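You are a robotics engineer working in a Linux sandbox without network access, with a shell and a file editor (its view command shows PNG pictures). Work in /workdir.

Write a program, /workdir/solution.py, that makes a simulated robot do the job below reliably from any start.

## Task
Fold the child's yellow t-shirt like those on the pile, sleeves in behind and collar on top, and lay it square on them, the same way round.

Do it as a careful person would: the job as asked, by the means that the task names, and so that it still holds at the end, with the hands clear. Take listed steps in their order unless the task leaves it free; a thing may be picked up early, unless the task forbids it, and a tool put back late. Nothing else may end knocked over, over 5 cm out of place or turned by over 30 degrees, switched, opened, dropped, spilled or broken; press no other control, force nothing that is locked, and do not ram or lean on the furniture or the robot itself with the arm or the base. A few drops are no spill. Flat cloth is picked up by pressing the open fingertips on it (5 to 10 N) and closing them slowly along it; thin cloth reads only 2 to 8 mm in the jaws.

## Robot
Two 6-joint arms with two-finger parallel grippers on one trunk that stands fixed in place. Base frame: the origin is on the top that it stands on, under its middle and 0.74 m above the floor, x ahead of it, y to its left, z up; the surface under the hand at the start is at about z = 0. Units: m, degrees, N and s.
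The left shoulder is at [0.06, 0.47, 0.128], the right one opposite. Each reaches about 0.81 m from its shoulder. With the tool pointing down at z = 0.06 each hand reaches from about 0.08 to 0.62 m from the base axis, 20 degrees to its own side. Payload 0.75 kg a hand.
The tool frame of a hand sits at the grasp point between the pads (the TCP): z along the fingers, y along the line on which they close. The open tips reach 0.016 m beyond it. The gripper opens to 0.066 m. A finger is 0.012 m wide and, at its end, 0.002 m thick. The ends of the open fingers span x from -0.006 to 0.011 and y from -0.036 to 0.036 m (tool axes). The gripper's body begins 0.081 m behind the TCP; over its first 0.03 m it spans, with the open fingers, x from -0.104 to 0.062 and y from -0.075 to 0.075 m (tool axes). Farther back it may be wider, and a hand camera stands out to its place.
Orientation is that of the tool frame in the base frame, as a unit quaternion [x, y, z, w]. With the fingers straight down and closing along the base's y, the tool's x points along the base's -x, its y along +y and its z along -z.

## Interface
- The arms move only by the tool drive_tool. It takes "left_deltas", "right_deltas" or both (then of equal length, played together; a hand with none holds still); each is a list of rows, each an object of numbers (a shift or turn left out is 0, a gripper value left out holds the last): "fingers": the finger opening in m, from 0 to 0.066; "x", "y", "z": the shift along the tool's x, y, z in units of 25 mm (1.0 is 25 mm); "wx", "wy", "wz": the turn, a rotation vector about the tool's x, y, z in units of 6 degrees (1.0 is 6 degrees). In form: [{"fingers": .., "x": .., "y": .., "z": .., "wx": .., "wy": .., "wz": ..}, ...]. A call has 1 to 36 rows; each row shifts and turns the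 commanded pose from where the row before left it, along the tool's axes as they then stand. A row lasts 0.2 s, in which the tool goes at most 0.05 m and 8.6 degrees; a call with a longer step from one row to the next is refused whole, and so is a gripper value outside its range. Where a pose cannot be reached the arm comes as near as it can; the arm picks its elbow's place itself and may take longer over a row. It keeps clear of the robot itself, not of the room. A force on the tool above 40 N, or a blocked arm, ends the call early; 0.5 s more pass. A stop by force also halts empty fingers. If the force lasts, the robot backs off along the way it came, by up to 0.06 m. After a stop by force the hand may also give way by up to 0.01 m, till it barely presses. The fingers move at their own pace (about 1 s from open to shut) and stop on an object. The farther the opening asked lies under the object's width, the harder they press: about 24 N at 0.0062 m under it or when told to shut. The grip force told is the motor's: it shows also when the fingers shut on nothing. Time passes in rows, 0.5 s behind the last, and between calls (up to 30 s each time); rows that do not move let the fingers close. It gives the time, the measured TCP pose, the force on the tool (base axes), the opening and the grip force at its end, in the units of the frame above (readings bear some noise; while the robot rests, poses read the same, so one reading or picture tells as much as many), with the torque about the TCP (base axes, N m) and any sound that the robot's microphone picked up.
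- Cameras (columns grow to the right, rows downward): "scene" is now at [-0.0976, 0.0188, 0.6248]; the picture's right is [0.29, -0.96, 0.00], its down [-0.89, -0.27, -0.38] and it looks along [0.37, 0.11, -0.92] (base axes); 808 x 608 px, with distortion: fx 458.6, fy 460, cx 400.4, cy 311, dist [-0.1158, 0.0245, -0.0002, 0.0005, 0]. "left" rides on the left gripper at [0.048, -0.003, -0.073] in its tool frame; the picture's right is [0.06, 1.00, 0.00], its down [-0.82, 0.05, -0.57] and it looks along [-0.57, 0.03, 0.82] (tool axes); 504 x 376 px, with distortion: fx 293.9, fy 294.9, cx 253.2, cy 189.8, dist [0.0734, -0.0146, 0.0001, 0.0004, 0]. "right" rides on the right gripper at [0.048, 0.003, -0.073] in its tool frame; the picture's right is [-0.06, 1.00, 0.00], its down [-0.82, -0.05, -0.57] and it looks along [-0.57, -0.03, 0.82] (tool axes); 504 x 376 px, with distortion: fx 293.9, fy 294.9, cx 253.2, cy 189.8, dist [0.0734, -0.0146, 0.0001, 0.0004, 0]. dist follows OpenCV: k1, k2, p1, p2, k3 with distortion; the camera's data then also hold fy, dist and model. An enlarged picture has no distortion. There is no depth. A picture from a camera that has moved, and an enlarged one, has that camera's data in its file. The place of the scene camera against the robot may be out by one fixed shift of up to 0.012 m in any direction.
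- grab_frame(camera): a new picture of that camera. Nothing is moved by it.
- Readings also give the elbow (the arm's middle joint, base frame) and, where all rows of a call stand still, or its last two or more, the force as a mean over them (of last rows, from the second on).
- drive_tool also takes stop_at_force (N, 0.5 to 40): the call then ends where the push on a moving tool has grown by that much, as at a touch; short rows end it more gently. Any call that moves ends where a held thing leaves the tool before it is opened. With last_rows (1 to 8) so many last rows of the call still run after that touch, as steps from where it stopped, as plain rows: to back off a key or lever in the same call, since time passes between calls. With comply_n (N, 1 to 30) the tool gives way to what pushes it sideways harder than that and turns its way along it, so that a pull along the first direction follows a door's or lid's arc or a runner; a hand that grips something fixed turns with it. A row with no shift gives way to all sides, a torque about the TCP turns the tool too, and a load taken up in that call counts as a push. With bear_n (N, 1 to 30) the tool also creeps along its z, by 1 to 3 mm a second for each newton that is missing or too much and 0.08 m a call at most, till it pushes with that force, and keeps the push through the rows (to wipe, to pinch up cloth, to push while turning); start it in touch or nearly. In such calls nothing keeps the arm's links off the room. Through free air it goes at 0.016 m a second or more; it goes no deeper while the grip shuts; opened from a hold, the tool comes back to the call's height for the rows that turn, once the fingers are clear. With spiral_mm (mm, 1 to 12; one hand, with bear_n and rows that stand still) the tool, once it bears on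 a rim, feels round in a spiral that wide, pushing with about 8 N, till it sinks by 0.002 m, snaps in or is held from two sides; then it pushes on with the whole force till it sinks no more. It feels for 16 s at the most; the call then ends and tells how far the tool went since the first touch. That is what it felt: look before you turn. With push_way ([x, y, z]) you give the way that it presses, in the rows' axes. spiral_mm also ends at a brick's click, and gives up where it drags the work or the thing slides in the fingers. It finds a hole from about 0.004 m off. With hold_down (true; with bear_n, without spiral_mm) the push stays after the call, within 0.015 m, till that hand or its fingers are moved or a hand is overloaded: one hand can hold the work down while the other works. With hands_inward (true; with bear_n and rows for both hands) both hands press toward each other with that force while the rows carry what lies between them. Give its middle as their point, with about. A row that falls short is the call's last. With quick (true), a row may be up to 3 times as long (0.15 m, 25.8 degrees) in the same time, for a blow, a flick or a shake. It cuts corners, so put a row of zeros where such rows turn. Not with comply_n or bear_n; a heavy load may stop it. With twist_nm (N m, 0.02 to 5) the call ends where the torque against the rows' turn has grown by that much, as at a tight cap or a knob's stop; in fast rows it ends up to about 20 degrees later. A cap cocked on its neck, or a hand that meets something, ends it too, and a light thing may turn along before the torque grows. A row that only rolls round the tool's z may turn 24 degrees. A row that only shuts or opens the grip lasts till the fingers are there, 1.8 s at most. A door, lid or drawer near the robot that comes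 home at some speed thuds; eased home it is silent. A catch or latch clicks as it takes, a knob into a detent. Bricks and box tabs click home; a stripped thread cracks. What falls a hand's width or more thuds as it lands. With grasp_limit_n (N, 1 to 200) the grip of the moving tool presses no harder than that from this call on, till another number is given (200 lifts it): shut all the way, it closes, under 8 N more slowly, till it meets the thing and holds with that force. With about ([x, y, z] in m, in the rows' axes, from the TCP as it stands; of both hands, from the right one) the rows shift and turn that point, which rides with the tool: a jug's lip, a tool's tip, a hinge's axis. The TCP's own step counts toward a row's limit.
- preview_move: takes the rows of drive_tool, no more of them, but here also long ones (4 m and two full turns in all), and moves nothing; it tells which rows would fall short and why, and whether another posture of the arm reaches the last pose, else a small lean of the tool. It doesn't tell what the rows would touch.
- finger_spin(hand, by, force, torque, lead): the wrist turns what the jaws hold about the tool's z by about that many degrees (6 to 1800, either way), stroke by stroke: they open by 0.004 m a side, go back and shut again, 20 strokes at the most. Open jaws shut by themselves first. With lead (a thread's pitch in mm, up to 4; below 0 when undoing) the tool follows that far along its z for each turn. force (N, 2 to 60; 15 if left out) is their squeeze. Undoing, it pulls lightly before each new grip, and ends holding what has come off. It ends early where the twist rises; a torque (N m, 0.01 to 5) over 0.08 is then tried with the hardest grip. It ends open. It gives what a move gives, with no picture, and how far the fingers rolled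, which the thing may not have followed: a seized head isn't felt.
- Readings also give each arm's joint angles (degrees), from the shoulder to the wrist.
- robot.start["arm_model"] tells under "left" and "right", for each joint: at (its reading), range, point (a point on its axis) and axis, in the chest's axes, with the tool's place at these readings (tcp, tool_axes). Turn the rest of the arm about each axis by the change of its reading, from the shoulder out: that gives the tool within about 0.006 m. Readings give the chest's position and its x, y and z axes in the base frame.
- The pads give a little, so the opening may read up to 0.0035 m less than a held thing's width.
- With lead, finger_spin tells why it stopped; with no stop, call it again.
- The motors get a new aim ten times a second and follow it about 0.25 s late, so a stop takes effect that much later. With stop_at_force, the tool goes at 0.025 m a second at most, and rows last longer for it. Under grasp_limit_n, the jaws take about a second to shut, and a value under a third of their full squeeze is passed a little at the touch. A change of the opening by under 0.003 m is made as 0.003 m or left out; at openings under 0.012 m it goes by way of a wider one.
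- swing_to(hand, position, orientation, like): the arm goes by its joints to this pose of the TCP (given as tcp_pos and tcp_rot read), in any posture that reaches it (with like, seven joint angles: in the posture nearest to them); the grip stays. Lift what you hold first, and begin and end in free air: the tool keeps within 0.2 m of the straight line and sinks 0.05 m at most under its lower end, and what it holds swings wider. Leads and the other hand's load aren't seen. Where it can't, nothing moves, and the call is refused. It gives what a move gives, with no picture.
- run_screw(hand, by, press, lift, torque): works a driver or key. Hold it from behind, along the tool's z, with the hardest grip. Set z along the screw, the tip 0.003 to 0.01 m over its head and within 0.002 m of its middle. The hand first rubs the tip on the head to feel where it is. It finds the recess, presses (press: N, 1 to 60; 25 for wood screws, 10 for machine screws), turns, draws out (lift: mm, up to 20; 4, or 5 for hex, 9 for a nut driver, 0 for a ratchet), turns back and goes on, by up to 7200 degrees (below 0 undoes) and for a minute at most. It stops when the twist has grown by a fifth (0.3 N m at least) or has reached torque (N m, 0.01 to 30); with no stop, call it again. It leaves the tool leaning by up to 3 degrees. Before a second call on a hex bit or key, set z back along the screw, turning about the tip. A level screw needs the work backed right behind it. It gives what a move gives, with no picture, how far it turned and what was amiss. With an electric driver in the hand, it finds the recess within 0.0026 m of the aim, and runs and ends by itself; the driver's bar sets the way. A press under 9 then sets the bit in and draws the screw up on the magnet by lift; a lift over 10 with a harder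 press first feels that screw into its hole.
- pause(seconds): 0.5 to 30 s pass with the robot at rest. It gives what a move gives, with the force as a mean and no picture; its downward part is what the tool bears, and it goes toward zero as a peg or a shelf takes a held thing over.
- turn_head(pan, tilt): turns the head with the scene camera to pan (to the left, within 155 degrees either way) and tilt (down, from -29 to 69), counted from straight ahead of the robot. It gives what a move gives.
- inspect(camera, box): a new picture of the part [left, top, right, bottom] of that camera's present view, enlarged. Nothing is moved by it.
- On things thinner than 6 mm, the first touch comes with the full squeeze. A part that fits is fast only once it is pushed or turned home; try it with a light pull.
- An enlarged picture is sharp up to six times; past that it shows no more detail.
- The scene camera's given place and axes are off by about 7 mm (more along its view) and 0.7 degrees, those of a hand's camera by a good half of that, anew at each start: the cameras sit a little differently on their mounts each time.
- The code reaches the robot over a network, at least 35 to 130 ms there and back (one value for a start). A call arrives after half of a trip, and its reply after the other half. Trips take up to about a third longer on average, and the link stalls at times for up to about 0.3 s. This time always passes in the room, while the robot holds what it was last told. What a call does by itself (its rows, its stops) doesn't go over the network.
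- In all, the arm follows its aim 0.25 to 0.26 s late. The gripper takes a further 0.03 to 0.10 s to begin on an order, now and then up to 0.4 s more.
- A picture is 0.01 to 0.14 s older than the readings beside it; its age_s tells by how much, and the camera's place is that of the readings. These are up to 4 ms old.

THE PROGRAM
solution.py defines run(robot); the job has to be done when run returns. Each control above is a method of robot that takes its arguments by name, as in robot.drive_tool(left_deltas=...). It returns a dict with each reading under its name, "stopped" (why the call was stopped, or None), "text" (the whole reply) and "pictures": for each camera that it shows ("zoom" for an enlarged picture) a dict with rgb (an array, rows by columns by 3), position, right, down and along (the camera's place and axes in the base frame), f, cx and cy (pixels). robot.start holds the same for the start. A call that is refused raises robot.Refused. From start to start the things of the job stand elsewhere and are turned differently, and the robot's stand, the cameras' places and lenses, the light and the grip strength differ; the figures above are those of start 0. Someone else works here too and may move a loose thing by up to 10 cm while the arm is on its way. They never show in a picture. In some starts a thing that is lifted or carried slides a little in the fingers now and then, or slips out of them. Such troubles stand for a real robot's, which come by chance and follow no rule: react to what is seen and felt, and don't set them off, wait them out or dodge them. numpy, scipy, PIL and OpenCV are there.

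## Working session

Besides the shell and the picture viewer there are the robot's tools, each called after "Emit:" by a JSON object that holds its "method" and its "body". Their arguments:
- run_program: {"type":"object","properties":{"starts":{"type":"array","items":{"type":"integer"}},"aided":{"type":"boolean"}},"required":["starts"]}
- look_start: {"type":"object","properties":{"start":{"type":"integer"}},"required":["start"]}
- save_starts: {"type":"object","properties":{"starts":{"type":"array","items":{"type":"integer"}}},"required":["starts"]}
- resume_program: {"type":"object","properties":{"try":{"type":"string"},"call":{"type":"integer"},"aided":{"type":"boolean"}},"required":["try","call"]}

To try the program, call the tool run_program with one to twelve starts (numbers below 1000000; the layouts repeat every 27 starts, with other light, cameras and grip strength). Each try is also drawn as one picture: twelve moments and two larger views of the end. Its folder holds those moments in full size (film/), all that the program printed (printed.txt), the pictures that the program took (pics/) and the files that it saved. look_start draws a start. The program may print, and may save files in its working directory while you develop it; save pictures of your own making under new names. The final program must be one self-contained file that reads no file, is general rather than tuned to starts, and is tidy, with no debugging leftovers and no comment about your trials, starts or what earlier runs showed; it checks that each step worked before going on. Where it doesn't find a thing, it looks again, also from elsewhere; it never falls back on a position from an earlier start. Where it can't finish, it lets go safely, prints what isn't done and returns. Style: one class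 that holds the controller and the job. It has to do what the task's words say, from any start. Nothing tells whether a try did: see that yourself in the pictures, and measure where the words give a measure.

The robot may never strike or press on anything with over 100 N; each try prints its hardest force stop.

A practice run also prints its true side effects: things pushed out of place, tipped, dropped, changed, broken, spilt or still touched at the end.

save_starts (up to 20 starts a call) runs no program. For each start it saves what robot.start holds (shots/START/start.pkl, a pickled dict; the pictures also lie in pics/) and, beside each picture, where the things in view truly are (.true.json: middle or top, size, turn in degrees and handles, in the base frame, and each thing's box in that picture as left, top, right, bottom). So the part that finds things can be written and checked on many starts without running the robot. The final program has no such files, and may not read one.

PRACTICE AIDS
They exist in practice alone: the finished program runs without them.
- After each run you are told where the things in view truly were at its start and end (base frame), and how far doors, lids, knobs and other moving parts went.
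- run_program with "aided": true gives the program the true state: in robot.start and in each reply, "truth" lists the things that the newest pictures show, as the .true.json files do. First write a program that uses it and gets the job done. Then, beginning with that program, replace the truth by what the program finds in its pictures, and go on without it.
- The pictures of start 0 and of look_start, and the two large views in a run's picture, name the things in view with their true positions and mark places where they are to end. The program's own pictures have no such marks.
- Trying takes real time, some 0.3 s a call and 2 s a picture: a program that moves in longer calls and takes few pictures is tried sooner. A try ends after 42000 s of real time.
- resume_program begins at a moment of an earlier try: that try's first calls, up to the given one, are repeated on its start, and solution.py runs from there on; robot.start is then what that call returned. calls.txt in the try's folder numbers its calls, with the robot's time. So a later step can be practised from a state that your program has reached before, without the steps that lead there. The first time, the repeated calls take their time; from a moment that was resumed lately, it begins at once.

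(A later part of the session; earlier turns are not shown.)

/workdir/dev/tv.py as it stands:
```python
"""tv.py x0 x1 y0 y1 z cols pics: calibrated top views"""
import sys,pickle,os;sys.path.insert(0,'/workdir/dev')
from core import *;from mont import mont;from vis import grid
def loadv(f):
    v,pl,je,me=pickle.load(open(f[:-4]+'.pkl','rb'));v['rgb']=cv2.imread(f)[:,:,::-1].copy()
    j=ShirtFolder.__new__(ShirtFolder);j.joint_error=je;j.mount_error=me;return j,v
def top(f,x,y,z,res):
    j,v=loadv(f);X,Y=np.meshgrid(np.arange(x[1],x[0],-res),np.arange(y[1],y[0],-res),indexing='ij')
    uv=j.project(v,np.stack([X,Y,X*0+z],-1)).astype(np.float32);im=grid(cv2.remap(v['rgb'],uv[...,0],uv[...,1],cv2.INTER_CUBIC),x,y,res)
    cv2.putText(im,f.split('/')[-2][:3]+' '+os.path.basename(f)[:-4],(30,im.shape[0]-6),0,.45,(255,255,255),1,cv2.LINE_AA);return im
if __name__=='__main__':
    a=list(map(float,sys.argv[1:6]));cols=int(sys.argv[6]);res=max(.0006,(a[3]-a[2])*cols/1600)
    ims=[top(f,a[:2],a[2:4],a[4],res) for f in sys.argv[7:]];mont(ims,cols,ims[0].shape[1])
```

```bash
cd /workdir/dev && cat -n core.py | sed -n 420,1000p
```

```text
   420	        rgb = cv2.GaussianBlur(view["rgb"], (0, 0), 1.0).astype(np.float32) + 4
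   421	        table = self.from_above(view, rgb, 0.0)[::4, ::4][GRID[::4, ::4, 0] < 0.4]
   422	        table = table[table.min(1) > 0.6 * table.max(1) + 10]
   423	        require(len(table) > 0, "the table is not in sight")
   424	        rgb = rgb / np.median(table / table.mean(1, keepdims=True), 0)
   425	        return rgb / rgb.max(2, keepdims=True)
   426	
   427	    def coloured(self, view):
   428	        """The mask of what is neither grey nor the yellow shirt with its print."""
   429	        shirt = grown(binary_fill_holes(patches(self.yellow(view["rgb"]))[0]), 3)
   430	        if shirt.mean() < 0.004:
   431	            shirt[:] = False
   432	        return (self.tints(view).min(2) < 0.79) & (view["rgb"].max(2) > 45) & ~shirt
   433	
   434	    def find_pile(self, view, top):
   435	        """The rectangle of the folded shirts; their collar end is the one with the dark seams."""
   436	        cells = self.footprint(view, binary_fill_holes(self.coloured(view)), RIM * top)
   437	        for mask in patches(grown(shrunk(cells, 5), 5)):
   438	            _, sides, angle = cv2.minAreaRect(GRID[mask][:, :2].astype(np.float32))
   439	            if 0.11 < min(sides) and max(sides) < 0.26 and mask.sum() * 1e-6 > 0.75 * sides[0] * sides[1]:
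   440	                inner, tints = shrunk(mask, 12), self.from_above(view, self.tints(view), RIM * top)
   441	                tint = np.median(tints[inner], 0)
   442	                plain = inner & ~grown(inner & (np.linalg.norm(tints - tint, axis=2) > 0.2), 5)
   443	                light = cv2.GaussianBlur(self.from_above(view, view["rgb"].max(2), RIM * top), (0, 0), 1.5)
   444	                seams = cv2.morphologyEx(light, cv2.MORPH_BLACKHAT, np.ones((15, 15)))[plain].astype(float) ** 2
   445	                way = GRID[plain].mean(0) - np.average(GRID[plain], 0, seams + 1e-3)
   446	                along = max((heading(angle + 90 * quarter) for quarter in range(4)), key=way.dot)
   447	                require(way @ along > 0.012, "it does not show which way round the pile lies")
   448	                return dict(self.rectangle(mask, along), top=top, tint=tint)
   449	        raise RuntimeError("the pile of folded shirts is not in sight")
   450	
   451	    def measure_pile(self):
   452	        """Finds the pile, and its height as that at which the scene and the hand camera see the same pattern."""
   453	        pile = self.find_pile(self.overview, 0.03)
   454	        scene = self.close_up(GRID[pile["mask"]])
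   455	        self.move({"left": (pile["centre"] + [0.0, -0.02, 0.18], fingers_down(0, 20, 180), OPEN)}, 0.04)
   456	        views = scene, self.picture("left")
   457	        self.park(["left"])
   458	        points, tints = GRID[shrunk(pile["mask"], 25)][::5], [self.tints(view) for view in views]
   459	
   460	        def likeness(height):
   461	            seen = [np.array([map_coordinates(plane, self.project(view, points + height * UP).T[::-1], order=1)
   462	                              for plane in tint.transpose(2, 0, 1)]) for view, tint in zip(views, tints)]
   463	            return np.corrcoef([(colours - colours.mean(1, keepdims=True)).ravel() for colours in seen])[0, 1]
   464	
   465	        top = max(np.arange(0.01, 0.12, 0.001), key=likeness)
   466	        require(likeness(top) > 0.6, "the cameras disagree about the pile")
   467	        return self.find_pile(scene, top)
   468	
   469	    # ---------------------------------------------------------------- calibration
   470	
   471	    def outline(self, view):
   472	        """Rays to the shirt's edge in a hand camera's picture, but for where fingers hide it."""
   473	        mask = patches(self.yellow(view["rgb"]))[0]
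   474	        if mask.mean() < 0.02:
   475	            return np.zeros((0, 3))
   476	        value = view["rgb"].max(2)
   477	        hidden = grown(value < 0.55 * np.median(value[mask]), 5)
   478	        hidden[:4] = hidden[-4:] = hidden[:, :4] = hidden[:, -4:] = True
   479	        edge = max(cv2.findContours(mask.astype(np.uint8), cv2.RETR_EXTERNAL, cv2.CHAIN_APPROX_NONE)[0], key=len)[::6]
   480	        rays = np.c_[cv2.undistortPoints(edge.astype(float), view["lens"], view["dist"])[:, 0], np.ones(len(edge))]
   481	        steep = rays @ view["given"][1][2] < -0.4 * np.linalg.norm(rays, axis=1)
   482	        return rays[steep & ~hidden[edge[:, 0, 1], edge[:, 0, 0]]]
   483	
   484	    def fit_errors(self, scene, views):
   485	        """Fits joint and camera errors that make all pictures agree on the shirt's edge; gives the misfit left."""
   486	        mask = shrunk(grown(patches(self.yellow(scene["rgb"]))[0], 2), 2).astype(np.uint8)
   487	        distance = cv2.distanceTransform(1 - mask, cv2.DIST_L2, 5) - cv2.distanceTransform(mask, cv2.DIST_L2, 5)
   488	        distance = cv2.GaussianBlur(distance, (0, 0), 1.5).astype(float) * 1.15 * scene["given"][0][2] / scene["lens"][0, 0]
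   489	        outlines = [self.outline(view) for view in views]
   490	        arm = np.r_[np.radians([1.5, 1.0, 0.01, 1.0, 3.0, 1.5, 2.0]), np.radians([0.3] * 3), [0.003] * 3]
   491	        spread = np.r_[arm, arm, np.radians([0.5] * 3), [0.008] * 3]
   492	
   493	        def misfit(errors):
   494	            parts = np.split(errors * spread, [7, 13, 20, 26])
   495	            self.joint_error = dict(left=parts[0], right=parts[2])
   496	            self.mount_error = dict(left=parts[1], right=parts[3], scene=parts[4])
   497	            points = np.vstack([self.meet(view, rays, FLAT_Z) for view, rays in zip(views, outlines)])
   498	            return map_coordinates(distance, self.project(scene, points).T[::-1], order=1, mode="nearest")
   499	
   500	        def cost(errors, reach):
   501	            miss = misfit(errors) / reach
   502	            return np.r_[np.sign(miss) * np.sqrt(np.log1p(miss ** 2)) * reach / 0.006, errors]
   503	
   504	        errors = np.zeros(len(spread))
   505	        for reach in (0.02, 0.006, 0.002):
   506	            errors = least_squares(cost, errors, args=(reach,), max_nfev=12).x
   507	        return np.median(np.abs(misfit(errors)))
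   508	
   509	    def calibrate(self):
   510	        """Shows the shirt to both hand cameras from several postures, and fits the arms' errors to that."""
   511	        # shift from the shirt's middle (ahead, to the hand's own side, up), yaw, tilt, toward
   512	        postures = [((0.13, 0.11, 0.10), 0, 0, 0), ((-0.03, 0.13, 0.12), 60, 0, 0), ((-0.01, 0.14, 0.15), -90, 0, 0),
   513	                    ((0.13, 0.12, 0.06), -90, 15, -90), ((0.05, 0.06, 0.07), -90, 30, 180),
   514	                    ((-0.06, -0.10, 0.08), -90, 35, -90), ((-0.07, -0.16, 0.05), -90, 40, -90)]
   515	        mask = self.cloth(self.overview, FLAT_Z)
   516	        scene, views = self.close_up(GRID[mask]), []
   517	        for hand, side in zip(HANDS, (1, -1)):
   518	            for shift, yaw, tilt, toward in postures:
   519	                position = GRID[mask].mean(0) + np.multiply(shift, [1, side, 1])
   520	                self.move({hand: (position, fingers_down(side * yaw, tilt, side * toward), OPEN)}, 0.04)
   521	                views.append(self.picture(hand))
   522	            self.shift([hand], 0.1 * UP, 0.035)
   523	            self.park([hand])
   524	        require((self.cloth(self.picture("scene"), FLAT_Z) & ~grown(mask, 3)).sum() < 300, "the shirt was moved")
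   525	        misfit = self.fit_errors(scene, views)
   526	        for hand in HANDS:
   527	            self.resync(hand)
   528	        require(misfit < 0.002, "the cameras disagree about the shirt")
   529	
   530	    # ---------------------------------------------------------------- the job
   531	
   532	    SLACK, DX, WIDER, T1, OFF, BULGE, ARCH, FLARE = 0.078, -0.005, -0.004, 50, 20, 0.035, 0.08, 0.0
   533	    STROKE, STROKE2, REACH, SOPEN, SDX = 0.019, 0.003, 0.075, 0.02, 0.0
   534	    SPREAD, HEM_SHORT, INSET, SIDE_IN, HEM_ARCH, HEM_OPEN = 0.008, 0.064, 0.013, 0.016, 0.14, 0.036
   535	    SCOOP_TILT, SCOOP_OPEN, END_TILT, END_Z, LAND = 30, 0.05, 50, 0.02, -0.004
   536	
   537	    def sight(self):
   538	        """Turns the head till the spread shirt and the pile are both in view."""
   539	        self.park()
   540	        for pan, tilt in ((15, 56), (0, 60), (30, 52), (-20, 56), (15, 45)):
   541	            self.state = self.robot.turn_head(pan=pan, tilt=tilt)
   542	            try:
   543	                self.measure_open_shirt(self.look(FLAT_Z))
   544	                self.find_pile(self.overview, 0.03)
   545	                return
   546	            except RuntimeError as trouble:
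   547	                missing = trouble
   548	        raise missing
   549	
   550	    def survey(self):
   551	        self.sight()
   552	        self.calibrate()
   553	        self.shirt = self.measure_open_shirt(self.look(FLAT_Z))
   554	        self.pile = self.measure_pile()
   555	
   556	    def crease(self, mask, along, out):
   557	        """How far along out a side's crease belongs, so that the collar lies in the middle of the pile's width."""
   558	        points = GRID[mask]
   559	        collar = points[points @ along < (points @ along).min() + 0.01] @ out
   560	        require(np.ptp(collar) > 0.07, "the collar is not in sight")
   561	        return (collar.min() + collar.max() + self.pile["width"]) / 2 + self.WIDER
   562	
   563	    def pull_in(self, hand, mask, along, out):
   564	        """Draws the held sleeve on till the side's crease runs straight and where it belongs."""
   565	        side = np.sign(np.cross(along, out)[2])
   566	        for _ in range(2):
   567	            mask = self.cloth(self.close_up(GRID[mask]), STRIP_Z)
   568	            crease, (point, way) = self.crease(mask, along, out), self.edge(GRID[mask], along, side, 0.15, 0.9)
   569	            require((GRID[mask] @ out).max() - crease < 0.04, "the side did not turn over")
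   570	            flare = np.clip(way @ out - self.FLARE, 0, 0.07)
   571	            wide = np.clip(point @ out - crease - 0.085 * flare, 0, 0.02)
   572	            self.note('PULL', wide, flare)
   573	            if wide < 0.002 and flare < 0.012:
   574	                return
   575	            self.shift([hand], -1.7 * wide * out - 0.2 * flare * along, 0.008)
   576	
   577	    def note(self, *a):
   578	        pass
   579	
   580	    def fold_over(self, mask, along, out):
   581	        """Takes the cloth that reaches farthest in the direction out, and lays that side in."""
   582	        hand, side = ("right", 1) if out[1] > 0 else ("left", -1)
   583	        yaw, way = bearing(out), heading(bearing(out - 0.27 * along))
   584	        grip = GRID[mask][np.argmax(GRID[mask] @ way)] - 0.008 * way
   585	        end = grip - (2 * (grip @ out - self.crease(mask, along, out)) - self.SLACK) * out + self.DX * along
   586	        self.touch_down({hand: (grip, fingers_down(yaw, 40, yaw))}, 0.03, 5.0, mask, FLAT_Z)
   587	        self.shut([hand])
   588	        # Swinging out toward the hem turns the whole side over with the sleeve; the lean keeps the wrist bent.
   589	        self.follow({hand: [(point, fingers_down(yaw, 40 + (self.T1 - 40) * part, yaw + self.OFF * side * part), None) for point, part in
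   590	                            self.arch(grip + 0.008 * UP, end + 0.035 * UP, self.ARCH, 14, self.BULGE * along)]})
   591	        self.pull_in(hand, mask, along, out)
   592	        end = self.goal[hand][0] * LEVEL + self.SDX * along
   593	        self.release([hand], OPEN)
   594	        # The cuff is left curled back: stroke it out flat, clear of the crease and of what lies beneath.
   595	        low = self.STROKE + (0 if side > 0 else self.STROKE2)
   596	        self.move({hand: (end + 0.07 * UP, fingers_down(yaw, 30, yaw + 10 * side), None)}, 0.02)
   597	        self.move({hand: (end + 0.065 * UP + 0.04 * out, None, self.SOPEN)}, 0.02)
   598	        self.note('CURL')
   599	        self.move({hand: (end + 0.033 * UP + 0.034 * out, None, None)}, 0.015)
   600	        self.move({hand: (end + low * UP + 0.016 * out, None, None)}, 0.01)
   601	        self.move({hand: (end + low * UP - self.REACH * out, None, None)}, 0.015)
   602	        self.move({hand: (end + 0.09 * UP - self.REACH * out, fingers_down(yaw, 15, yaw), None)}, 0.025)
   603	        self.park([hand])
   604	
   605	    def fold_side(self, side):
   606	        """Folds the left (1) or the right side in."""
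   607	        mask = self.look(FLAT_Z)
   608	        along = max((self.edge(GRID[mask], self.shirt["along"], which, 0.55, 0.92)[1] for which in (1, -1)),
   609	                    key=self.shirt["along"].dot)
   610	        out = side * np.cross(UP, along)
   611	        if (GRID[mask] @ out).max() - self.crease(mask, along, out) > 0.025:
   612	            self.fold_over(mask, along, out)
   613	            mask = self.look(STRIP_Z)
   614	        require((GRID[mask] @ out).max() - self.crease(mask, along, out) < 0.025, "a side of the shirt still sticks out")
   615	
   616	    def fold_in_half(self):
   617	        """Takes the hem by both corners and lays it over onto the shoulders."""
   618	        strip = self.measure_folded(STRIP_Z)
   619	        along, across, yaw = strip["along"], strip["across"], bearing(strip["along"])
   620	        if strip["length"] > self.pile["length"] + 0.04:
   621	            sides = dict(zip(HANDS, (1, -1)))
   622	            corners = {hand: self.edge(GRID[strip["mask"]], along, side, 0.85, 0.95)[0] for hand, side in sides.items()}
   623	            grips = {hand: (corner + ((strip["end"] - corner) @ along - self.INSET) * along - self.SIDE_IN * sides[hand] * across,
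   624	                            fingers_down(yaw + 90 * sides[hand], 15, yaw - 90 * sides[hand]))
   625	                     for hand, corner in corners.items()}
   626	            self.touch_down(grips, self.HEM_OPEN, 4.0, strip["mask"], STRIP_Z)
   627	            self.shut(HANDS)
   628	            # Drawing the strip away first straightens it and makes room for the hands in front of the trunk.
   629	            draw = np.clip(0.11 - strip["collar"][0], 0.01, 0.05) * along
   630	            starts = {hand: grips[hand][0] + draw + 0.012 * UP + self.SPREAD * side * across for hand, side in sides.items()}
   631	            self.move({hand: (starts[hand], None, None) for hand in HANDS}, 0.015)
   632	            travel = (self.HEM_SHORT + self.INSET - strip["length"]) * along + 0.028 * UP
   633	            self.follow({hand: [(point, grips[hand][1], None) for point, _ in
   634	                                self.arch(starts[hand], starts[hand] + travel, self.HEM_ARCH, 20)]
   635	                         for hand, side in sides.items()})
   636	            self.release(HANDS, 0.045)
   637	            self.shift(HANDS, 0.07 * UP - 0.02 * along)
   638	            self.park()
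   639	        require(self.measure_folded(PACKET_Z)["length"] < self.pile["length"] + 0.04, "the hem has not come over")
   640	
   641	    def take_packet(self, packet, roll, floor):
   642	        """Scoops the folded shirt up by the middle of its fold, till it hangs collar down."""
   643	        along, yaw = packet["along"], bearing(packet["along"])
   644	        tilt, opening = self.SCOOP_TILT, self.SCOOP_OPEN
   645	        axes = fingers_down(yaw + roll, tilt, yaw + 180)
   646	        grip = packet["end"] + (0.004 - opening / 2 * np.cos(np.radians(tilt))) * along + floor * UP
   647	        self.touch_down({"left": (grip, axes)}, opening, 3.0, packet["mask"], floor + PACKET_Z)
   648	        start, sink = self.goal["left"][0], -opening / 2 * np.sin(np.radians(tilt)) * UP - 0.006 * along
   649	        self.follow({"left": [(start + sink * part, axes, opening * (1 - part)) for part in (0.25, 0.5, 0.72, 1.0)]})
   650	        self.shut(["left"])
   651	        self.follow({"left": [(grip + (0.01 + 0.21 * np.sin(angle)) * UP - (0.006 + 0.09 * (1 - np.cos(angle))) * along,
   652	                               fingers_down(yaw + roll, tilt * (1 - angle / np.pi * 2), yaw + 180), None)
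   653	                              for angle in np.linspace(0, np.pi / 2, 11)[1:]]})
   654	
   655	    def bring_over_pile(self, hang):
   656	        """Turns the hanging shirt's chest to the pile's collar end and holds it there, wherever the pile now is."""
   657	        lookout = np.array([0.25, 0.07, self.pile["top"] + hang + 0.05])
   658	        for _ in range(3):
   659	            self.move({"left": (lookout, fingers_down(0), None)}, 0.03)
   660	            self.overview = self.picture("scene")
   661	            rough = self.find_pile(self.overview, self.pile["top"])
   662	            pile = self.pile = self.find_pile(self.close_up(GRID[rough["mask"]]), self.pile["top"])
   663	            yaw = bearing(pile["along"])
   664	            self.move({"left": (lookout + [0.02, 0.08, 0], fingers_down(min(yaw + 90, 80)), None)}, 0.03)
   665	            self.move({"left": (pile["collar"] + self.LAND * pile["along"] + lookout[2] * UP,
   666	                                fingers_down(yaw + 90, 35, yaw + 180), None)}, 0.025)
   667	            view = self.picture("scene")
   668	            alike = np.linalg.norm(self.tints(view) - pile["tint"], axis=2) < 0.12
   669	            seen = self.footprint(view, self.coloured(view) & alike, RIM * pile["top"])
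   670	            if (shrunk(seen, 3) & grown(pile["mask"], 100) & ~grown(pile["mask"], 8)).sum() < 300:
   671	                return
   672	        raise RuntimeError("the pile keeps moving")
   673	
   674	    def lay_packet(self, length):
   675	        """Sets the collar end down on the pile's, lowers the rest away from it and draws the shirt into place."""
   676	        hang = length - 0.03
   677	        self.bring_over_pile(hang)
   678	        along, yaw, top = self.pile["along"], bearing(self.pile["along"]), self.pile["top"]
   679	        start = self.pile["collar"] + self.LAND * along - 0.004 * self.pile["across"] + (top + self.END_Z) * UP
   680	        self.follow({"left": [(start + (hang - 0.025) * np.sin(angle) ** 1.3 * along + (hang - 0.01) * np.cos(angle) * UP,
   681	                               fingers_down(yaw + 90, 35 + (self.END_TILT - 35) * angle / np.pi * 2, yaw + 180), None)
   682	                              for angle in np.linspace(0, np.pi / 2, 13)]})
   683	        for _ in range(3):
   684	            laid = self.measure_laid()
   685	            short = (self.pile["centre"] - laid["collar"]) @ along - length / 2 + 0.002
   686	            aside = (self.pile["centre"] - laid["centre"]) @ self.pile["across"]
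   687	            if short < 0.004:
   688	                break
   689	            pull = min(short, 0.025)
   690	            self.shift(["left"], pull * along + np.clip(aside, -pull / 2, pull / 2) * self.pile["across"], 0.008)
   691	        self.release(["left"], 0.03)
   692	        self.move({"left": (self.goal["left"][0] + 0.035 * along + 0.015 * UP, fingers_down(yaw + 90, 42, yaw + 180), None)}, 0.012)
   693	        self.move({"left": (self.goal["left"][0] + 0.1 * UP, fingers_down(yaw + 90), None)}, 0.03)
   694	        self.park(["left"])
   695	
   696	    def stack(self):
   697	        packet = self.measure_folded(PACKET_Z)
   698	        self.take_packet(packet, -90, 0.0)
   699	        self.lay_packet(packet["length"])
   700	
   701	    def attempt(self, step):
   702	        """Does a step of the job, backing out and looking anew when it goes wrong."""
   703	        for tries_left in (2, 1, 0):
   704	            try:
   705	                return step()
   706	            except (RuntimeError, self.robot.Refused):
   707	                self.back_out()
   708	                if not tries_left:
   709	                    raise
   710	
   711	    def run(self):
   712	        steps = [("finding the shirt and the pile", self.survey),
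   713	                 ("folding the left side in", lambda: self.fold_side(1)),
   714	                 ("folding the right side in", lambda: self.fold_side(-1)),
   715	                 ("folding the shirt in half", self.fold_in_half),
   716	                 ("laying it square on the pile", self.stack)]
   717	        for index, (_, step) in enumerate(steps):
   718	            try:
   719	                self.attempt(step)
   720	            except (RuntimeError, self.robot.Refused) as trouble:
   721	                print(f"Stopped: {trouble}. Not done: {', '.join(name for name, _ in steps[index:])}.")
   722	                return
   723	        print("The shirt lies folded on the pile.")
   724	
   725	
   726	def run(robot):
   727	    ShirtFolder(robot).run()
```

```bash
cd /workdir/dev && cat harness.py h3.py mk.py rep.py
```

```text
import time as _t, pickle as _p, base64 as _b, zlib as _z, sys as _s, traceback as _tb
_LOG=open("log.txt","w");_T0=_t.time();_print=print
def fmt(x):
    if isinstance(x,np.ndarray): return str((x*1e3).round().astype(int))
    if isinstance(x,(float,np.floating)): return f"{x:.4f}"
    if isinstance(x,dict) and 'mask' in x: return ' '.join(f"{k}={fmt(x[k])}" for k in('length','width','jut','collar','end','top') if k in x)+f" ang={bearing(x['along']):.1f}"
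    return str(x)
def log(*a): _LOG.write(" ".join(map(fmt,a))+"\n");_LOG.flush()
def print(*a):
    _print(*a);log("PRINT",*a)
def caller(skip):
    f=_s._getframe(2)
    while f.f_code.co_name in skip or f.f_code.co_name.startswith('<'): f=f.f_back
    return f.f_code.co_name
class Count:
    def __init__(s,r): s._r=r;s.start=r.start;s.n=0;s.Refused=r.Refused;s.last_truth=None
    def __getattr__(s,k):
        f=getattr(s._r,k)
        def g(**a):
            s.n+=1;o=f(**a)
            if o.get('truth') and a.get('camera')=='scene': s.last_truth=o['truth']
            return o
        return g
class Dev(ShirtFolder):
    def __init__(s,robot):
        r=Count(robot);s.npic=0
        if STATE:
            s.__dict__.update(_p.loads(_z.decompress(_b.b64decode(STATE))));r.n=s.ncall;s.robot=r
        else: super().__init__(r)
    def checkpoint(s,name):
        s.ncall=s.robot.n;d={k:v for k,v in s.__dict__.items() if k!='robot' and not k.isupper()}
        d['state']={k:v for k,v in s.state.items() if k not in('pictures','truth')}
        d['overview']=dict(s.overview,rgb=s.overview['rgb']*0)
        _p.dump(d,open(f'ck_{name}.pkl','wb'));log('== CHECKPOINT',name,'call',s.ncall)
    def drive(s,rows):
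        n=caller(('move','follow','shift','drive'))
        try: return super().drive(rows)
        finally:
            o=s.state
            for l in o['text'].split('\n'):
                if not l.startswith(('left_','right_','time_s','chest','head','left joints','right joints','truth')): log('   >>',l[:200])
            if n not in('calibrate','park','evaluate') or o['stopped']:
              for h in rows:
                p,R=s.pose(h)
                log(f"#{s.robot.n} {n[:9]} {h[0]} t{o['time_s']:.0f} r{_t.time()-_T0:.0f}",p,'e',p-s.goal[h][0],'F',o[h+'_ft_force'],'op',str(round(o[h+'_opening']*1e3,1)),o['stopped'] or '')
    def picture(s,camera,box=None):
        n=caller(('close_up','picture','look','measure_folded','measure_laid'))
        v=super().picture(camera,box);s.npic+=1;name=f"p{s.npic:02d}_{n}_{'z' if box else camera[0]}"
        cv2.imwrite(name+'.png',v['rgb'][:,:,::-1])
        _p.dump((dict(v,rgb=None),s.place(v),s.joint_error,s.mount_error),open(name+'.pkl','wb'))
        if n!='calibrate': log('   pic',name)
        return v
    def truth(s,tag,every=False):
        for t in s.robot.last_truth or []:
            if every or 'yellow' in t['name']: log('TRUTH',tag,{k:v for k,v in t.items() if k not in('box','own_corners')})
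    def measure_folded(s,z):
        r=super().measure_folded(z);P=GRID[r['mask']];u=(P-r['collar'])@r['along'];v=(P-r['collar'])@r['across']
        st=np.linspace(.03,r['length']-.015,7)
        log('FOLDED',r,'L',np.array([v[abs(u-t)<.003].max() for t in st]),'R',np.array([v[abs(u-t)<.003].min() for t in st]));s.truth('f');return r
    def measure_laid(s):
        r=super().measure_laid();M=np.array([s.pile['along'],s.pile['across']]);log('LAID',r,'off',M@(r['centre']-s.pile['centre']),'collar',M@(r['collar']-s.pile['centre']));return r
    def find_pile(s,v,top):
        r=super().find_pile(v,top);log('PILE',r,r['centre']);return r
    def fit_errors(s,*a):
        r=super().fit_errors(*a);log('MISFIT',r);return r
    def back_out(s):
        log('BACKOUT',_tb.format_exc().strip().split('\n')[-1],[f.name for f in _tb.extract_tb(_s.exc_info()[2])]);super().back_out()
    def evaluate(s):
        """views for a visual hull of the result"""
        c,top,ya=s.pile['centre'],s.pile['top'],bearing(s.pile['along']);A=s.pile['along']
        s.close_up(GRID[s.pile['mask']]+top*UP,.05);s.picture('scene');s.truth('end',True)
        for p,R in((c+[.02,-.005,.27],fingers_down(0,24,180)),):
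            s.move({'left':(s.goal['left'][0]*LEVEL+.25*UP,None,None)})
            s.move({'left':(p*LEVEL+.27*UP,R,OPEN)},.04);s.move({'left':(p,None,None)},.04);s.picture('left')
        s.move({'left':(s.goal['left'][0]*LEVEL+.25*UP,None,None)});s.park(['left'])

IDS={0: [0.3505, 0.227, 0.2043], 1: [0.3116, 0.1671, 0.2459], 2: [0.3802, 0.1716, 0.2042], 3: [0.3231, 0.1426, 0.2387], 4: [0.3681, 0.1966, 0.2048], 5: [0.3598, 0.2119, 0.2049], 6: [0.374, 0.1851, 0.204], 7: [0.2988, 0.1912, 0.3017], 8: [0.3039, 0.1818, 0.2776], 9: [0.3137, 0.1624, 0.242], 10: [0.3176, 0.1556, 0.2488], 11: [0.3122, 0.1655, 0.232], 12: [0.384, 0.1638, 0.2039], 13: [0.3086, 0.1739, 0.2809]}
def which(robot): return min(IDS,key=lambda k:np.linalg.norm(np.array(IDS[k])-robot.start['left_tcp_pos']))
class X(Dev):
    PAT=None
    def note(s,*a):
        log(*a)
        if a[0]=='CURL': s.curl()
    def curl(s): s.close_up(np.array([[.08,-.1,0],[.28,.14,0]]))
    def fold_side(s,side):
        s.checkpoint('open' if side>0 else 'one');super().fold_side(side)
    def release(s,hands,opening):
        if opening>.04: s.held()
        super().release(hands,opening)
    def held(s): s.close_up(np.array([[.08,-.1,0],[.42,.14,0]]))
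    def fold_in_half(s):
        s.checkpoint('two');super().fold_in_half()
    def shut(s,hands):
        super().shut(hands)
        for h in hands: s.picture(h)
    def pat(s):
        laid=s.measure_laid();A,top=s.pile['along'],s.pile['top'];ya=bearing(A);R=fingers_down(ya,25,ya+180)
        for back in (.02,.06):
            p=laid['end']-back*A+top*UP
            s.move({'left':(p+.1*UP,R,OPEN if s.PAT=='pat' else .01)},.04);s.move({'left':(p+.05*UP,None,None)})
            s.move({'left':(p+(.008 if s.PAT=='pat' else .018)*UP,None,None)},.01)
            if s.PAT!='pat': s.drive({'left':[{'fingers':OPEN}]})
            s.move({'left':(p+.07*UP,None,None)},.015)
        s.move({'left':(p+.15*UP,None,None)});s.park(['left'])
    def stack(s):
        s.checkpoint('half');super().stack();s.measure_laid();s.checkpoint('laid');s.evaluate()
        if s.PAT: s.pat();s.evaluate()
V={0:dict(PAT='pat'),1:dict(SPREAD=.012,PAT='spread'),2:dict(INSET=.007,STROKE=.017,PAT='pat'),3:dict(SPREAD=.012,INSET=.007,STROKE=.021,PAT='spread'),
4:dict(SIDE_IN=.01,SOPEN=.04,SDX=.015),5:dict(HEM_ARCH=.1,SOPEN=.04,SDX=.015),6:dict(HEM_ARCH=.1,SPREAD=.012,SIDE_IN=.01,SDX=.02),7:dict(HEM_ARCH=.17,SDX=.02,STROKE=.017),
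8:dict(WIDER=-.008,PAT='pat'),9:dict(WIDER=-.008,FLARE=.02,SIDE_IN=.01,INSET=.007,PAT='spread'),10:dict(FLARE=.02,SCOOP_OPEN=.06,SCOOP_TILT=20),11:dict(FLARE=.02,SCOOP_OPEN=.06,SCOOP_TILT=40)}
def run(robot):
    s=X(robot);v=V[which(robot)];log(v);s.__dict__.update(v);s.run()
"""mk.py experiment.py [run checkpoint]"""
import sys,base64,zlib,pickle
d='/workdir/dev/';st='None'
if len(sys.argv)>2:
    b=open(f'/workdir/runs/{sys.argv[2]}/ck_{sys.argv[3]}.pkl','rb').read();st=repr(base64.b64encode(zlib.compress(b)).decode())
    print('resume',sys.argv[2],'call',pickle.loads(b)['ncall'])
core=open(d+'core.py').read().split('\n\ndef run(robot)')[0]
src=core+f'\nSTATE={st}\n'+open(d+'harness.py').read()+open(d+sys.argv[1]).read()
compile(src,'s','exec');open('/workdir/solution.py','w').write(src)
"""rep.py run what: montage over all starts of a run"""
import sys,glob,re,ast,json
from tv import *
run,what=sys.argv[1:3];D=sorted(glob.glob(f'/workdir/runs/{run}_start*'),key=lambda d:int(d.split('start')[-1]))
def pick(d,pat,i):
    f=sorted(glob.glob(f'{d}/p*_{pat}.png'),key=lambda f:int(os.path.basename(f)[1:].split('_')[0]));return f[i] if f and -len(f)<=i<len(f) else None
def label(im,d,t=''): cv2.putText(im,d.split('start')[-1]+' '+t,(4,16),0,.55,(255,255,255),1,cv2.LINE_AA);return im
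def truth(d,tag):
    return [ast.literal_eval(l.split(' ',2)[2]) for l in open(d+'/log.txt') if l.startswith('TRUTH '+tag)]
def inpile(d,f,z,res=.0008,n=330):
    T=[t for t in truth(d,'end') if 'pink' in t['name']][0];j,v=loadv(f);A=heading(T['yaw']-90);B=np.cross(UP,A);c=np.array(T['centre'])*LEVEL
    g=(n/2-np.arange(n))*res;P=c+g[:,None,None]*A+g[None,:,None]*B+z*UP;uv=j.project(v,P).astype(np.float32)
    im=cv2.remap(np.ascontiguousarray(v['rgb'][:,:,::-1]),uv[...,0],uv[...,1],cv2.INTER_CUBIC)
    for m,col in((0,(255,0,0)),(.025,(0,0,255))): cv2.rectangle(im,(int(n/2-(.0815+m)/res),int(n/2-(.089+m)/res)),(int(n/2+(.0815+m)/res),int(n/2+(.089+m)/res)),col)
    return im
ims=[]
for d in D:
    if what=='strip': f=pick(d,'fold_in_half_z',0);im=f and top(f,(.04,.45),(-.12,.16),.008,.00105)
    if what=='pack': f=pick(d,'stack_z',0);im=f and top(f,(.06,.33),(-.12,.15),.015,.001)
    if what=='end': f=pick(d,'evaluate_z',int(sys.argv[3]) if sys.argv[3:] else 0);im=f and cv2.resize(cv2.imread(f),(400,300),interpolation=cv2.INTER_AREA)
    if what=='over': f=pick(d,'evaluate_l',int(sys.argv[3]) if sys.argv[3:] else 0);im=f and inpile(d,f,.057)
    if what=='pic': f=pick(d,sys.argv[3],int(sys.argv[4]));im=f and cv2.resize(cv2.imread(f),(400,300),interpolation=cv2.INTER_AREA)
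    if what=='sum':
        L=open(d+'/log.txt').read();print(d.split('start')[-1],L.split('\n')[0][:70],'| grips',' '.join(re.findall(r' shut .* op ([\d.]+)',L)),'| top',[int(t['top_z']*1e3) for t in truth(d,'') if 'top_z' in t],'|',[(int(float(a)*1e3),int(float(b)*1e3),c) for a,b,c in re.findall(r'FOLDED length=(\S+) width=(\S+).* ang=(\S+)',L)[:2]],'| short',L.count('>>'),re.findall('BACKOUT (.*)',L),[p for p in re.findall('PRINT (.*)',L) if not p.startswith('The shirt lies')])
        E=truth(d,'end')
        if E:
            T=[t for t in E if 'pink' in t['name']][0];Y=[t for t in E if 'yellow' in t['name']][0];A=heading(T['yaw']-90);M=np.array([A,np.cross(UP,A)]);f=lambda p:((np.array(p)-T['centre'])@M.T*1e3).round().astype(int).tolist()
            print('     centre',f(Y['centre']),'corners',f(Y['corners']),'neck',f(Y['neck']),Y['lies_open'])
        continue
    if f: ims.append(label(np.ascontiguousarray(im),d))
if ims: mont(ims,4 if what in('end','pic') else 6 if what!='over' else 4,ims[0].shape[1],f'/workdir/m_{what}.png')
```

```bash
cd /workdir/dev && python3 rep.py 018 sum; for s in 1 4; do echo; echo START $s; grep -E "FOLDED|TRUTH f|fold_in_h|shut|release|LAID|PILE" /workdir/runs/018_start$s/log.txt | cut -c1-420; done
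```

```text
0 {'PAT': 'pat'} | grips 3.4 3.9 4.3 3.9 4.3 | top [22, 42, 42, 78, 75] | [(350, 145, '0.4'), (179, 151, '1.4')] | short 0 [] []
     centre [17, 0] corners [[-69, 66], [-63, -76], [100, -53], [82, 77]] neck [-73, -8] 0.27
1 {'SPREAD': 0.012, 'PAT': 'spread'} | grips 2.2 3.2 3.8 2.9 7.0 | top [23, 33, 33, 77, 79] | [(350, 149, '1.3'), (184, 156, '5.7')] | short 0 [] []
     centre [16, 2] corners [[-56, -79], [92, -50], [71, 84], [-85, 39]] neck [-76, -13] 0.28
2 {'INSET': 0.007, 'STROKE': 0.017, 'PAT': 'pat'} | grips 3.2 3.2 3.8 3.6 6.3 | top [24, 44, 44, 79, 78] | [(349, 146, '1.7'), (182, 155, '5.3')] | short 0 [] []
     centre [12, -2] corners [[-82, 57], [-58, -87], [97, -59], [69, 78]] neck [-68, 0] 0.28
3 {'SPREAD': 0.012, 'INSET': 0.007, 'STROKE': 0.021, 'PAT': 'spread'} | grips 3.2 2.2 3.2 3.2 7.7 | top [41, 35, 35, 81, 80] | [(348, 149, '-0.6'), (175, 156, '0.4')] | short 0 [] []
     centre [8, -2] corners [[-94, 39], [-68, -79], [86, -59], [68, 61]] neck [-74, -1] 0.26
4 {'SIDE_IN': 0.01, 'SOPEN': 0.04, 'SDX': 0.015} | grips 3.4 3.4 3.7 6.8 5.6 | top [23, 33, 33, 78] | [(350, 157, '-0.0'), (179, 160, '-1.2')] | short 0 [] []
     centre [19, -5] corners [[-57, -83], [98, -33], [95, 63], [-52, 71]] neck [-67, -8] 0.28
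5 {'HEM_ARCH': 0.1, 'SOPEN': 0.04, 'SDX': 0.015} | grips 3.2 3.6 6.7 3.8 6.8 | top [26, 36, 36, 83] | [(348, 144, '-0.0'), (176, 152, '2.5')] | short 0 [] []
     centre [12, 0] corners [[-88, 50], [-83, -53], [83, -65], [77, 65]] neck [-73, 6] 0.25
6 {'HEM_ARCH': 0.1, 'SPREAD': 0.012, 'SIDE_IN': 0.01, 'SDX': 0.02} | grips 3.7 3.5 3.7 3.3 7.0 | top [25, 44, 44, 79] | [(349, 146, '1.6'), (181, 148, '3.7')] | short 0 [] []
     centre [19, 1] corners [[-79, 53], [-55, -86], [93, -54], [83, 72]] neck [-63, -18] 0.27
7 {'HEM_ARCH': 0.17, 'SDX': 0.02, 'STROKE': 0.017} | grips 3.1 3.1 5.9 5.1 6.2 | top [24, 42, 42, 82] | [(349, 143, '1.0'), (175, 144, '1.3')] | short 0 [] []
     centre [8, 0] corners [[-84, 53], [-86, -49], [80, -63], [69, 69]] neck [-82, -6] 0.24
8 {'WIDER': -0.008, 'PAT': 'pat'} | grips 3.9 3.3 7.6 2.7 4.7 | top [24, 41, 41, 86, 81] | [(349, 142, '1.9'), (179, 146, '2.3')] | short 0 [] []
     centre [9, -1] corners [[-82, -65], [80, -71], [76, 72], [-76, 59]] neck [-75, -2] 0.25
9 {'WIDER': -0.008, 'FLARE': 0.02, 'SIDE_IN': 0.01, 'INSET': 0.007, 'PAT | grips 2.6 2.8 3.6 2.8 6.6 | top [27, 39, 39, 78, 76] | [(348, 141, '1.4'), (185, 145, '4.5')] | short 0 [] []
     centre [11, -2] corners [[-65, -81], [95, -55], [80, 69], [-88, 50]] neck [-73, -5] 0.26
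10 {'FLARE': 0.02, 'SCOOP_OPEN': 0.06, 'SCOOP_TILT': 20} | grips 2.9 3.6 3.6 4.0 7.6 | top [22, 40, 40, 80] | [(350, 147, '1.2'), (175, 148, '1.4')] | short 0 [] []
     centre [14, -4] corners [[-72, -71], [92, -65], [71, 66], [-76, 54]] neck [-74, -13] 0.25
11 {'FLARE': 0.02, 'SCOOP_OPEN': 0.06, 'SCOOP_TILT': 40} | grips 3.8 3.4 5.5 6.7 7.4 | top [23, 37, 37, 77] | [(347, 145, '0.0'), (182, 152, '0.4')] | short 0 [] []
     centre [9, 0] corners [[-92, 34], [-76, -67], [84, -59], [74, 70]] neck [-80, -8] 0.24

START 1
PILE length=0.1783 width=0.1602 jut=0.0043 collar=[179 416   0] end=[341 342   0] top=0.0300 ang=-24.4 [260 379   0]
PILE length=0.1753 width=0.1565 jut=0.0031 collar=[175 402   0] end=[335 332   0] top=0.0300 ang=-23.7 [255 367   0]
PILE length=0.1710 width=0.1560 jut=0.0044 collar=[173 397   0] end=[327 323   0] top=0.0430 ang=-25.6 [250 360   0]
#53 shut r t66 r134 [158 238   7] e [-3  6 11] F [0.4, 2.3, 11.3] op 2.2 
   pic p26_shut_r
#60 release r t73 r217 [149  23  33] e [ 0 -1 -2] F [1.7, 5.0, -4.8] op 65.9 
#80 shut l t98 r357 [ 162 -193    6] e [ 1 -6 12] F [-0.9, 1.4, 7.9] op 3.2 
   pic p36_shut_l
#85 release l t103 r458 [154   4  34] e [ 0  1 -1] F [1.1, -5.9, -5.5] op 65.9 
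   pic p42_fold_in_half_s
   pic p43_fold_in_half_z
FOLDED length=0.3503 width=0.1499 jut=0.0145 collar=[62 15  0] end=[412  23   0] ang=1.3 L [73 74 72 75 76 77 76] R [-74 -74 -74 -75 -76 -76 -77]
TRUTH f {'name': 'yellow t-shirt', 'centre': [0.24, 0.016, 0.007], 'corners': [[0.087, 0.087, 0.009], [0.086, -0.059, 0.008], [0.42, -0.058, 0.002], [0.418, 0.095, 0.009]], 'top_z': 0.023, 'lies_open': 0.53, 'neck': [0.081, 0.01, 0.002]}
#102 shut l t123 r586 [396  76   3] e [-2 -6  7] F [-0.3, -0.4, 7.6] op 3.8 
#102 shut r t123 r586 [398 -30   7] e [-2  8 11] F [-1.6, -1.2, 10.6] op 2.9 
   pic p45_shut_l
   pic p46_shut_r
#105 fold_in_h l t124 r631 [439  87  13] e [-6 -9  1] F [-9.7, 4.5, 0.6] op 3.8 
#105 fold_in_h r t124 r631 [442 -39  14] e [-7 10  2] F [-9.1, -5.0, 0.8] op 2.9 
#106 fold_in_h l t129 r736 [173  87  42] e [ 0 -3  2] F [2.4, -4.4, 2.6] op 3.8 
#106 fold_in_h r t129 r736 [174 -51  41] e [-1  4  1] F [0.8, 4.1, 2.4] op 2.9 
#108 release l t130 r763 [171  89  40] e [-1  0  0] F [0.5, -2.1, 3.2] op 45.1 
#108 release r t130 r763 [174 -55  38] e [-1  0 -2] F [0.4, 0.7, 2.3] op 45.1 
#109 fold_in_h l t132 r784 [152  89 113] e [0 0 3] F [0.7, -0.2, -4.5] op 45.1 
#109 fold_in_h r t132 r784 [156 -55 110] e [1 0 0] F [1.7, 0.6, -5.5] op 45.1 
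   pic p48_fold_in_half_s
   pic p49_fold_in_half_z
FOLDED length=0.1844 width=0.1560 jut=0.0071 collar=[109   5   0] end=[293  23   0] ang=5.7 L [82 81 80 78 75 74 76] R [-85 -83 -76 -77 -76 -76 -74]
TRUTH f {'name': 'yellow t-shirt', 'centre': [0.22, 0.014, 0.012], 'corners': [[0.14, 0.088, 0.008], [0.144, -0.075, 0.016], [0.299, -0.055, 0.01], [0.28, 0.094, 0.007]], 'top_z': 0.033, 'lies_open': 0.28, 'neck': [0.133, 0.011, 0.002]}
FOLDED length=0.1844 width=0.1560 jut=0.0069 collar=[109   4   0] end=[293  23   0] ang=5.7 L [81 81 81 78 75 74 76] R [-85 -83 -76 -76 -76 -75 -74]
TRUTH f {'name': 'yellow t-shirt', 'centre': [0.22, 0.014, 0.012], 'corners': [[0.14, 0.088, 0.008], [0.144, -0.075, 0.016], [0.299, -0.055, 0.01], [0.28, 0.094, 0.007]], 'top_z': 0.033, 'lies_open': 0.28, 'neck': [0.133, 0.011, 0.002]}
#122 shut l t146 r841 [277  22   2] e [8 2 6] F [7.9, -7.7, 10.9] op 7.0 
   pic p53_shut_l
PILE length=0.1728 width=0.1541 jut=0.0034 collar=[171 397   0] end=[329 327   0] top=0.0430 ang=-24.0 [250 362   0]
PILE length=0.1706 width=0.1560 jut=0.0047 collar=[174 398   0] end=[327 323   0] top=0.0430 ang=-25.9 [250 360   0]
LAID length=0.1743 width=0.1312 jut=0.0185 collar=[148 405   0] end=[305 328   0] ang=-25.9 off [-24  -5] collar [-111   -5]
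LAID length=0.1829 width=0.1458 jut=0.0167 collar=[154 408   0] end=[319 328   0] ang=-25.9 off [-16   1] collar [-108    1]
LAID length=0.1953 width=0.1486 jut=0.0153 collar=[161 407   0] end=[337 322   0] ang=-25.9 off [-3  3] collar [-101    3]
#138 release l t167 r1204 [328 319  63] e [-1  0  0] F [-9.3, 5.5, 0.3] op 30.1 
LAID length=0.1953 width=0.1502 jut=0.0149 collar=[169 404   0] end=[345 318   0] ang=-25.9 off [5 3] collar [-92   3]
LAID length=0.1948 width=0.1502 jut=0.0149 collar=[169 403   0] end=[345 318   0] ang=-25.9 off [6 3] collar [-92   3]

START 4
PILE length=0.1745 width=0.1562 jut=0.0050 collar=[211 469   0] end=[369 395   0] top=0.0300 ang=-25.0 [290 432   0]
PILE length=0.1716 width=0.1548 jut=0.0055 collar=[203 465   0] end=[356 389   0] top=0.0300 ang=-26.2 [279 427   0]
PILE length=0.1712 width=0.1590 jut=0.0023 collar=[201 462   0] end=[354 386   0] top=0.0320 ang=-26.2 [277 424   0]
#55 shut r t67 r140 [165 236   7] e [ 4  5 11] F [0.2, -2.4, 8.4] op 3.4 
   pic p26_shut_r
#60 release r t73 r215 [155  45  35] e [-1  0  0] F [-0.6, -0.4, 0.3] op 66.0 
#80 shut l t98 r374 [ 168 -182    5] e [ 9 -5 11] F [0.6, -1.1, 6.7] op 3.4 
   pic p35_shut_l
#85 release l t103 r473 [156   8  37] e [2 0 2] F [2.6, -6.3, -2.6] op 66.0 
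   pic p41_fold_in_half_s
   pic p42_fold_in_half_z
FOLDED length=0.3500 width=0.1577 jut=0.0140 collar=[65 25  0] end=[415  25   0] ang=-0.0 L [79 79 78 79 80 80 80] R [-78 -79 -78 -79 -79 -80 -80]
TRUTH f {'name': 'yellow t-shirt', 'centre': [0.24, 0.022, 0.007], 'corners': [[0.087, 0.098, 0.006], [0.09, -0.057, 0.01], [0.421, -0.058, 0.002], [0.419, 0.101, 0.012]], 'top_z': 0.023, 'lies_open': 0.57, 'neck': [0.081, 0.019, 0.002]}
#103 shut l t128 r699 [401  90  -1] e [-1 -4  3] F [-3.6, 2.9, 7.2] op 3.7 
#103 shut r t128 r699 [405 -40   5] e [3 5 9] F [-3.7, -4.4, 9.5] op 6.8 
   pic p44_shut_l
   pic p45_shut_r
#106 fold_in_h l t130 r730 [444  97  13] e [-3 -5  1] F [-8.5, 5.2, 0.3] op 3.7 
#106 fold_in_h r t130 r730 [442 -48  14] e [-5  5  2] F [-10.6, -5.8, 0.9] op 3.1 
#107 fold_in_h l t134 r826 [176 100  42] e [ 2 -2  2] F [1.2, -1.5, 3.1] op 3.7 
#107 fold_in_h r t134 r826 [176 -53  41] e [2 0 1] F [2.0, 2.0, 2.9] op 3.1 
#109 release l t136 r852 [176 101  40] e [ 2 -1  0] F [-0.4, 0.3, 2.6] op 45.3 
#109 release r t136 r852 [177 -55  39] e [ 3 -2 -1] F [1.0, 2.1, 2.6] op 45.3 
#110 fold_in_h l t137 r874 [155 104 110] e [1 2 0] F [0.5, -1.4, -4.7] op 45.3 
#110 fold_in_h r t137 r874 [156 -55 108] e [ 2 -2 -2] F [1.4, -0.5, -4.9] op 45.3 
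   pic p47_fold_in_half_s
   pic p48_fold_in_half_z
FOLDED length=0.1792 width=0.1609 jut=0.0021 collar=[109  31   0] end=[288  27   0] ang=-1.2 L [81 83 81 81 79 80 81] R [-81 -81 -81 -81 -81 -79 -78]
TRUTH f {'name': 'yellow t-shirt', 'centre': [0.213, 0.027, 0.011], 'corners': [[0.119, 0.107, 0.017], [0.118, -0.05, 0.023], [0.283, -0.055, 0.008], [0.282, 0.105, 0.011]], 'top_z': 0.033, 'lies_open': 0.29, 'neck': [0.133, 0.03, 0.002]}
FOLDED length=0.1791 width=0.1611 jut=0.0019 collar=[109  31   0] end=[288  27   0] ang=-1.3 L [81 82 81 81 79 81 81] R [-81 -81 -80 -81 -81 -80 -78]
TRUTH f {'name': 'yellow t-shirt', 'centre': [0.213, 0.027, 0.011], 'corners': [[0.119, 0.107, 0.017], [0.118, -0.05, 0.023], [0.283, -0.055, 0.008], [0.282, 0.105, 0.011]], 'top_z': 0.033, 'lies_open': 0.29, 'neck': [0.133, 0.03, 0.002]}
#124 shut l t152 r953 [269  26   2] e [ 4 -1 10] F [5.9, -6.3, 13.4] op 5.6 
   pic p52_shut_l
PILE length=0.1715 width=0.1542 jut=0.0053 collar=[201 464   0] end=[355 389   0] top=0.0320 ang=-25.9 [278 426   0]
PILE length=0.1712 width=0.1590 jut=0.0023 collar=[201 462   0] end=[354 386   0] top=0.0320 ang=-26.3 [277 424   0]
LAID length=0.1626 width=0.1406 jut=0.0083 collar=[184 482   0] end=[329 410   0] ang=-26.3 off [-28  10] collar [-110   10]
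LAID length=0.1759 width=0.1462 jut=0.0046 collar=[188 472   0] end=[346 394   0] ang=-26.3 off [-14   4] collar [-102    4]
LAID length=0.1861 width=0.1475 jut=0.0050 collar=[191 467   0] end=[358 384   0] ang=-26.3 off [-4  0] collar [-97   0]
#140 release l t174 r1531 [342 370  55] e [ 1 -3  3] F [-5.7, 2.4, 2.1] op 30.1 
LAID length=0.1919 width=0.1469 jut=0.0070 collar=[197 462   0] end=[369 377   0] ang=-26.3 off [ 7 -1] collar [-89  -1]
```

```bash
cd /workdir/dev && python3 rep.py 018 strip && python3 rep.py 018 pack && python3 rep.py 018 over 0 && python3 rep.py 018 end 0; cat tv.py
```

```text
"""tv.py x0 x1 y0 y1 z cols pics: calibrated top views"""
import sys,pickle,os;sys.path.insert(0,'/workdir/dev')
from core import *;from mont import mont;from vis import grid
def loadv(f):
    v,pl,je,me=pickle.load(open(f[:-4]+'.pkl','rb'));v['rgb']=cv2.imread(f)[:,:,::-1].copy()
    j=ShirtFolder.__new__(ShirtFolder);j.joint_error=je;j.mount_error=me;return j,v
def top(f,x,y,z,res):
    j,v=loadv(f);X,Y=np.meshgrid(np.arange(x[1],x[0],-res),np.arange(y[1],y[0],-res),indexing='ij')
    uv=j.project(v,np.stack([X,Y,X*0+z],-1)).astype(np.float32);im=grid(cv2.remap(v['rgb'],uv[...,0],uv[...,1],cv2.INTER_CUBIC),x,y,res)
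    cv2.putText(im,f.split('/')[-2][:3]+' '+os.path.basename(f)[:-4],(30,im.shape[0]-6),0,.45,(255,255,255),1,cv2.LINE_AA);return im
if __name__=='__main__':
    a=list(map(float,sys.argv[1:6]));cols=int(sys.argv[6]);res=max(.0006,(a[3]-a[2])*cols/1600)
    ims=[top(f,a[:2],a[2:4],a[4],res) for f in sys.argv[7:]];mont(ims,cols,ims[0].shape[1])
```

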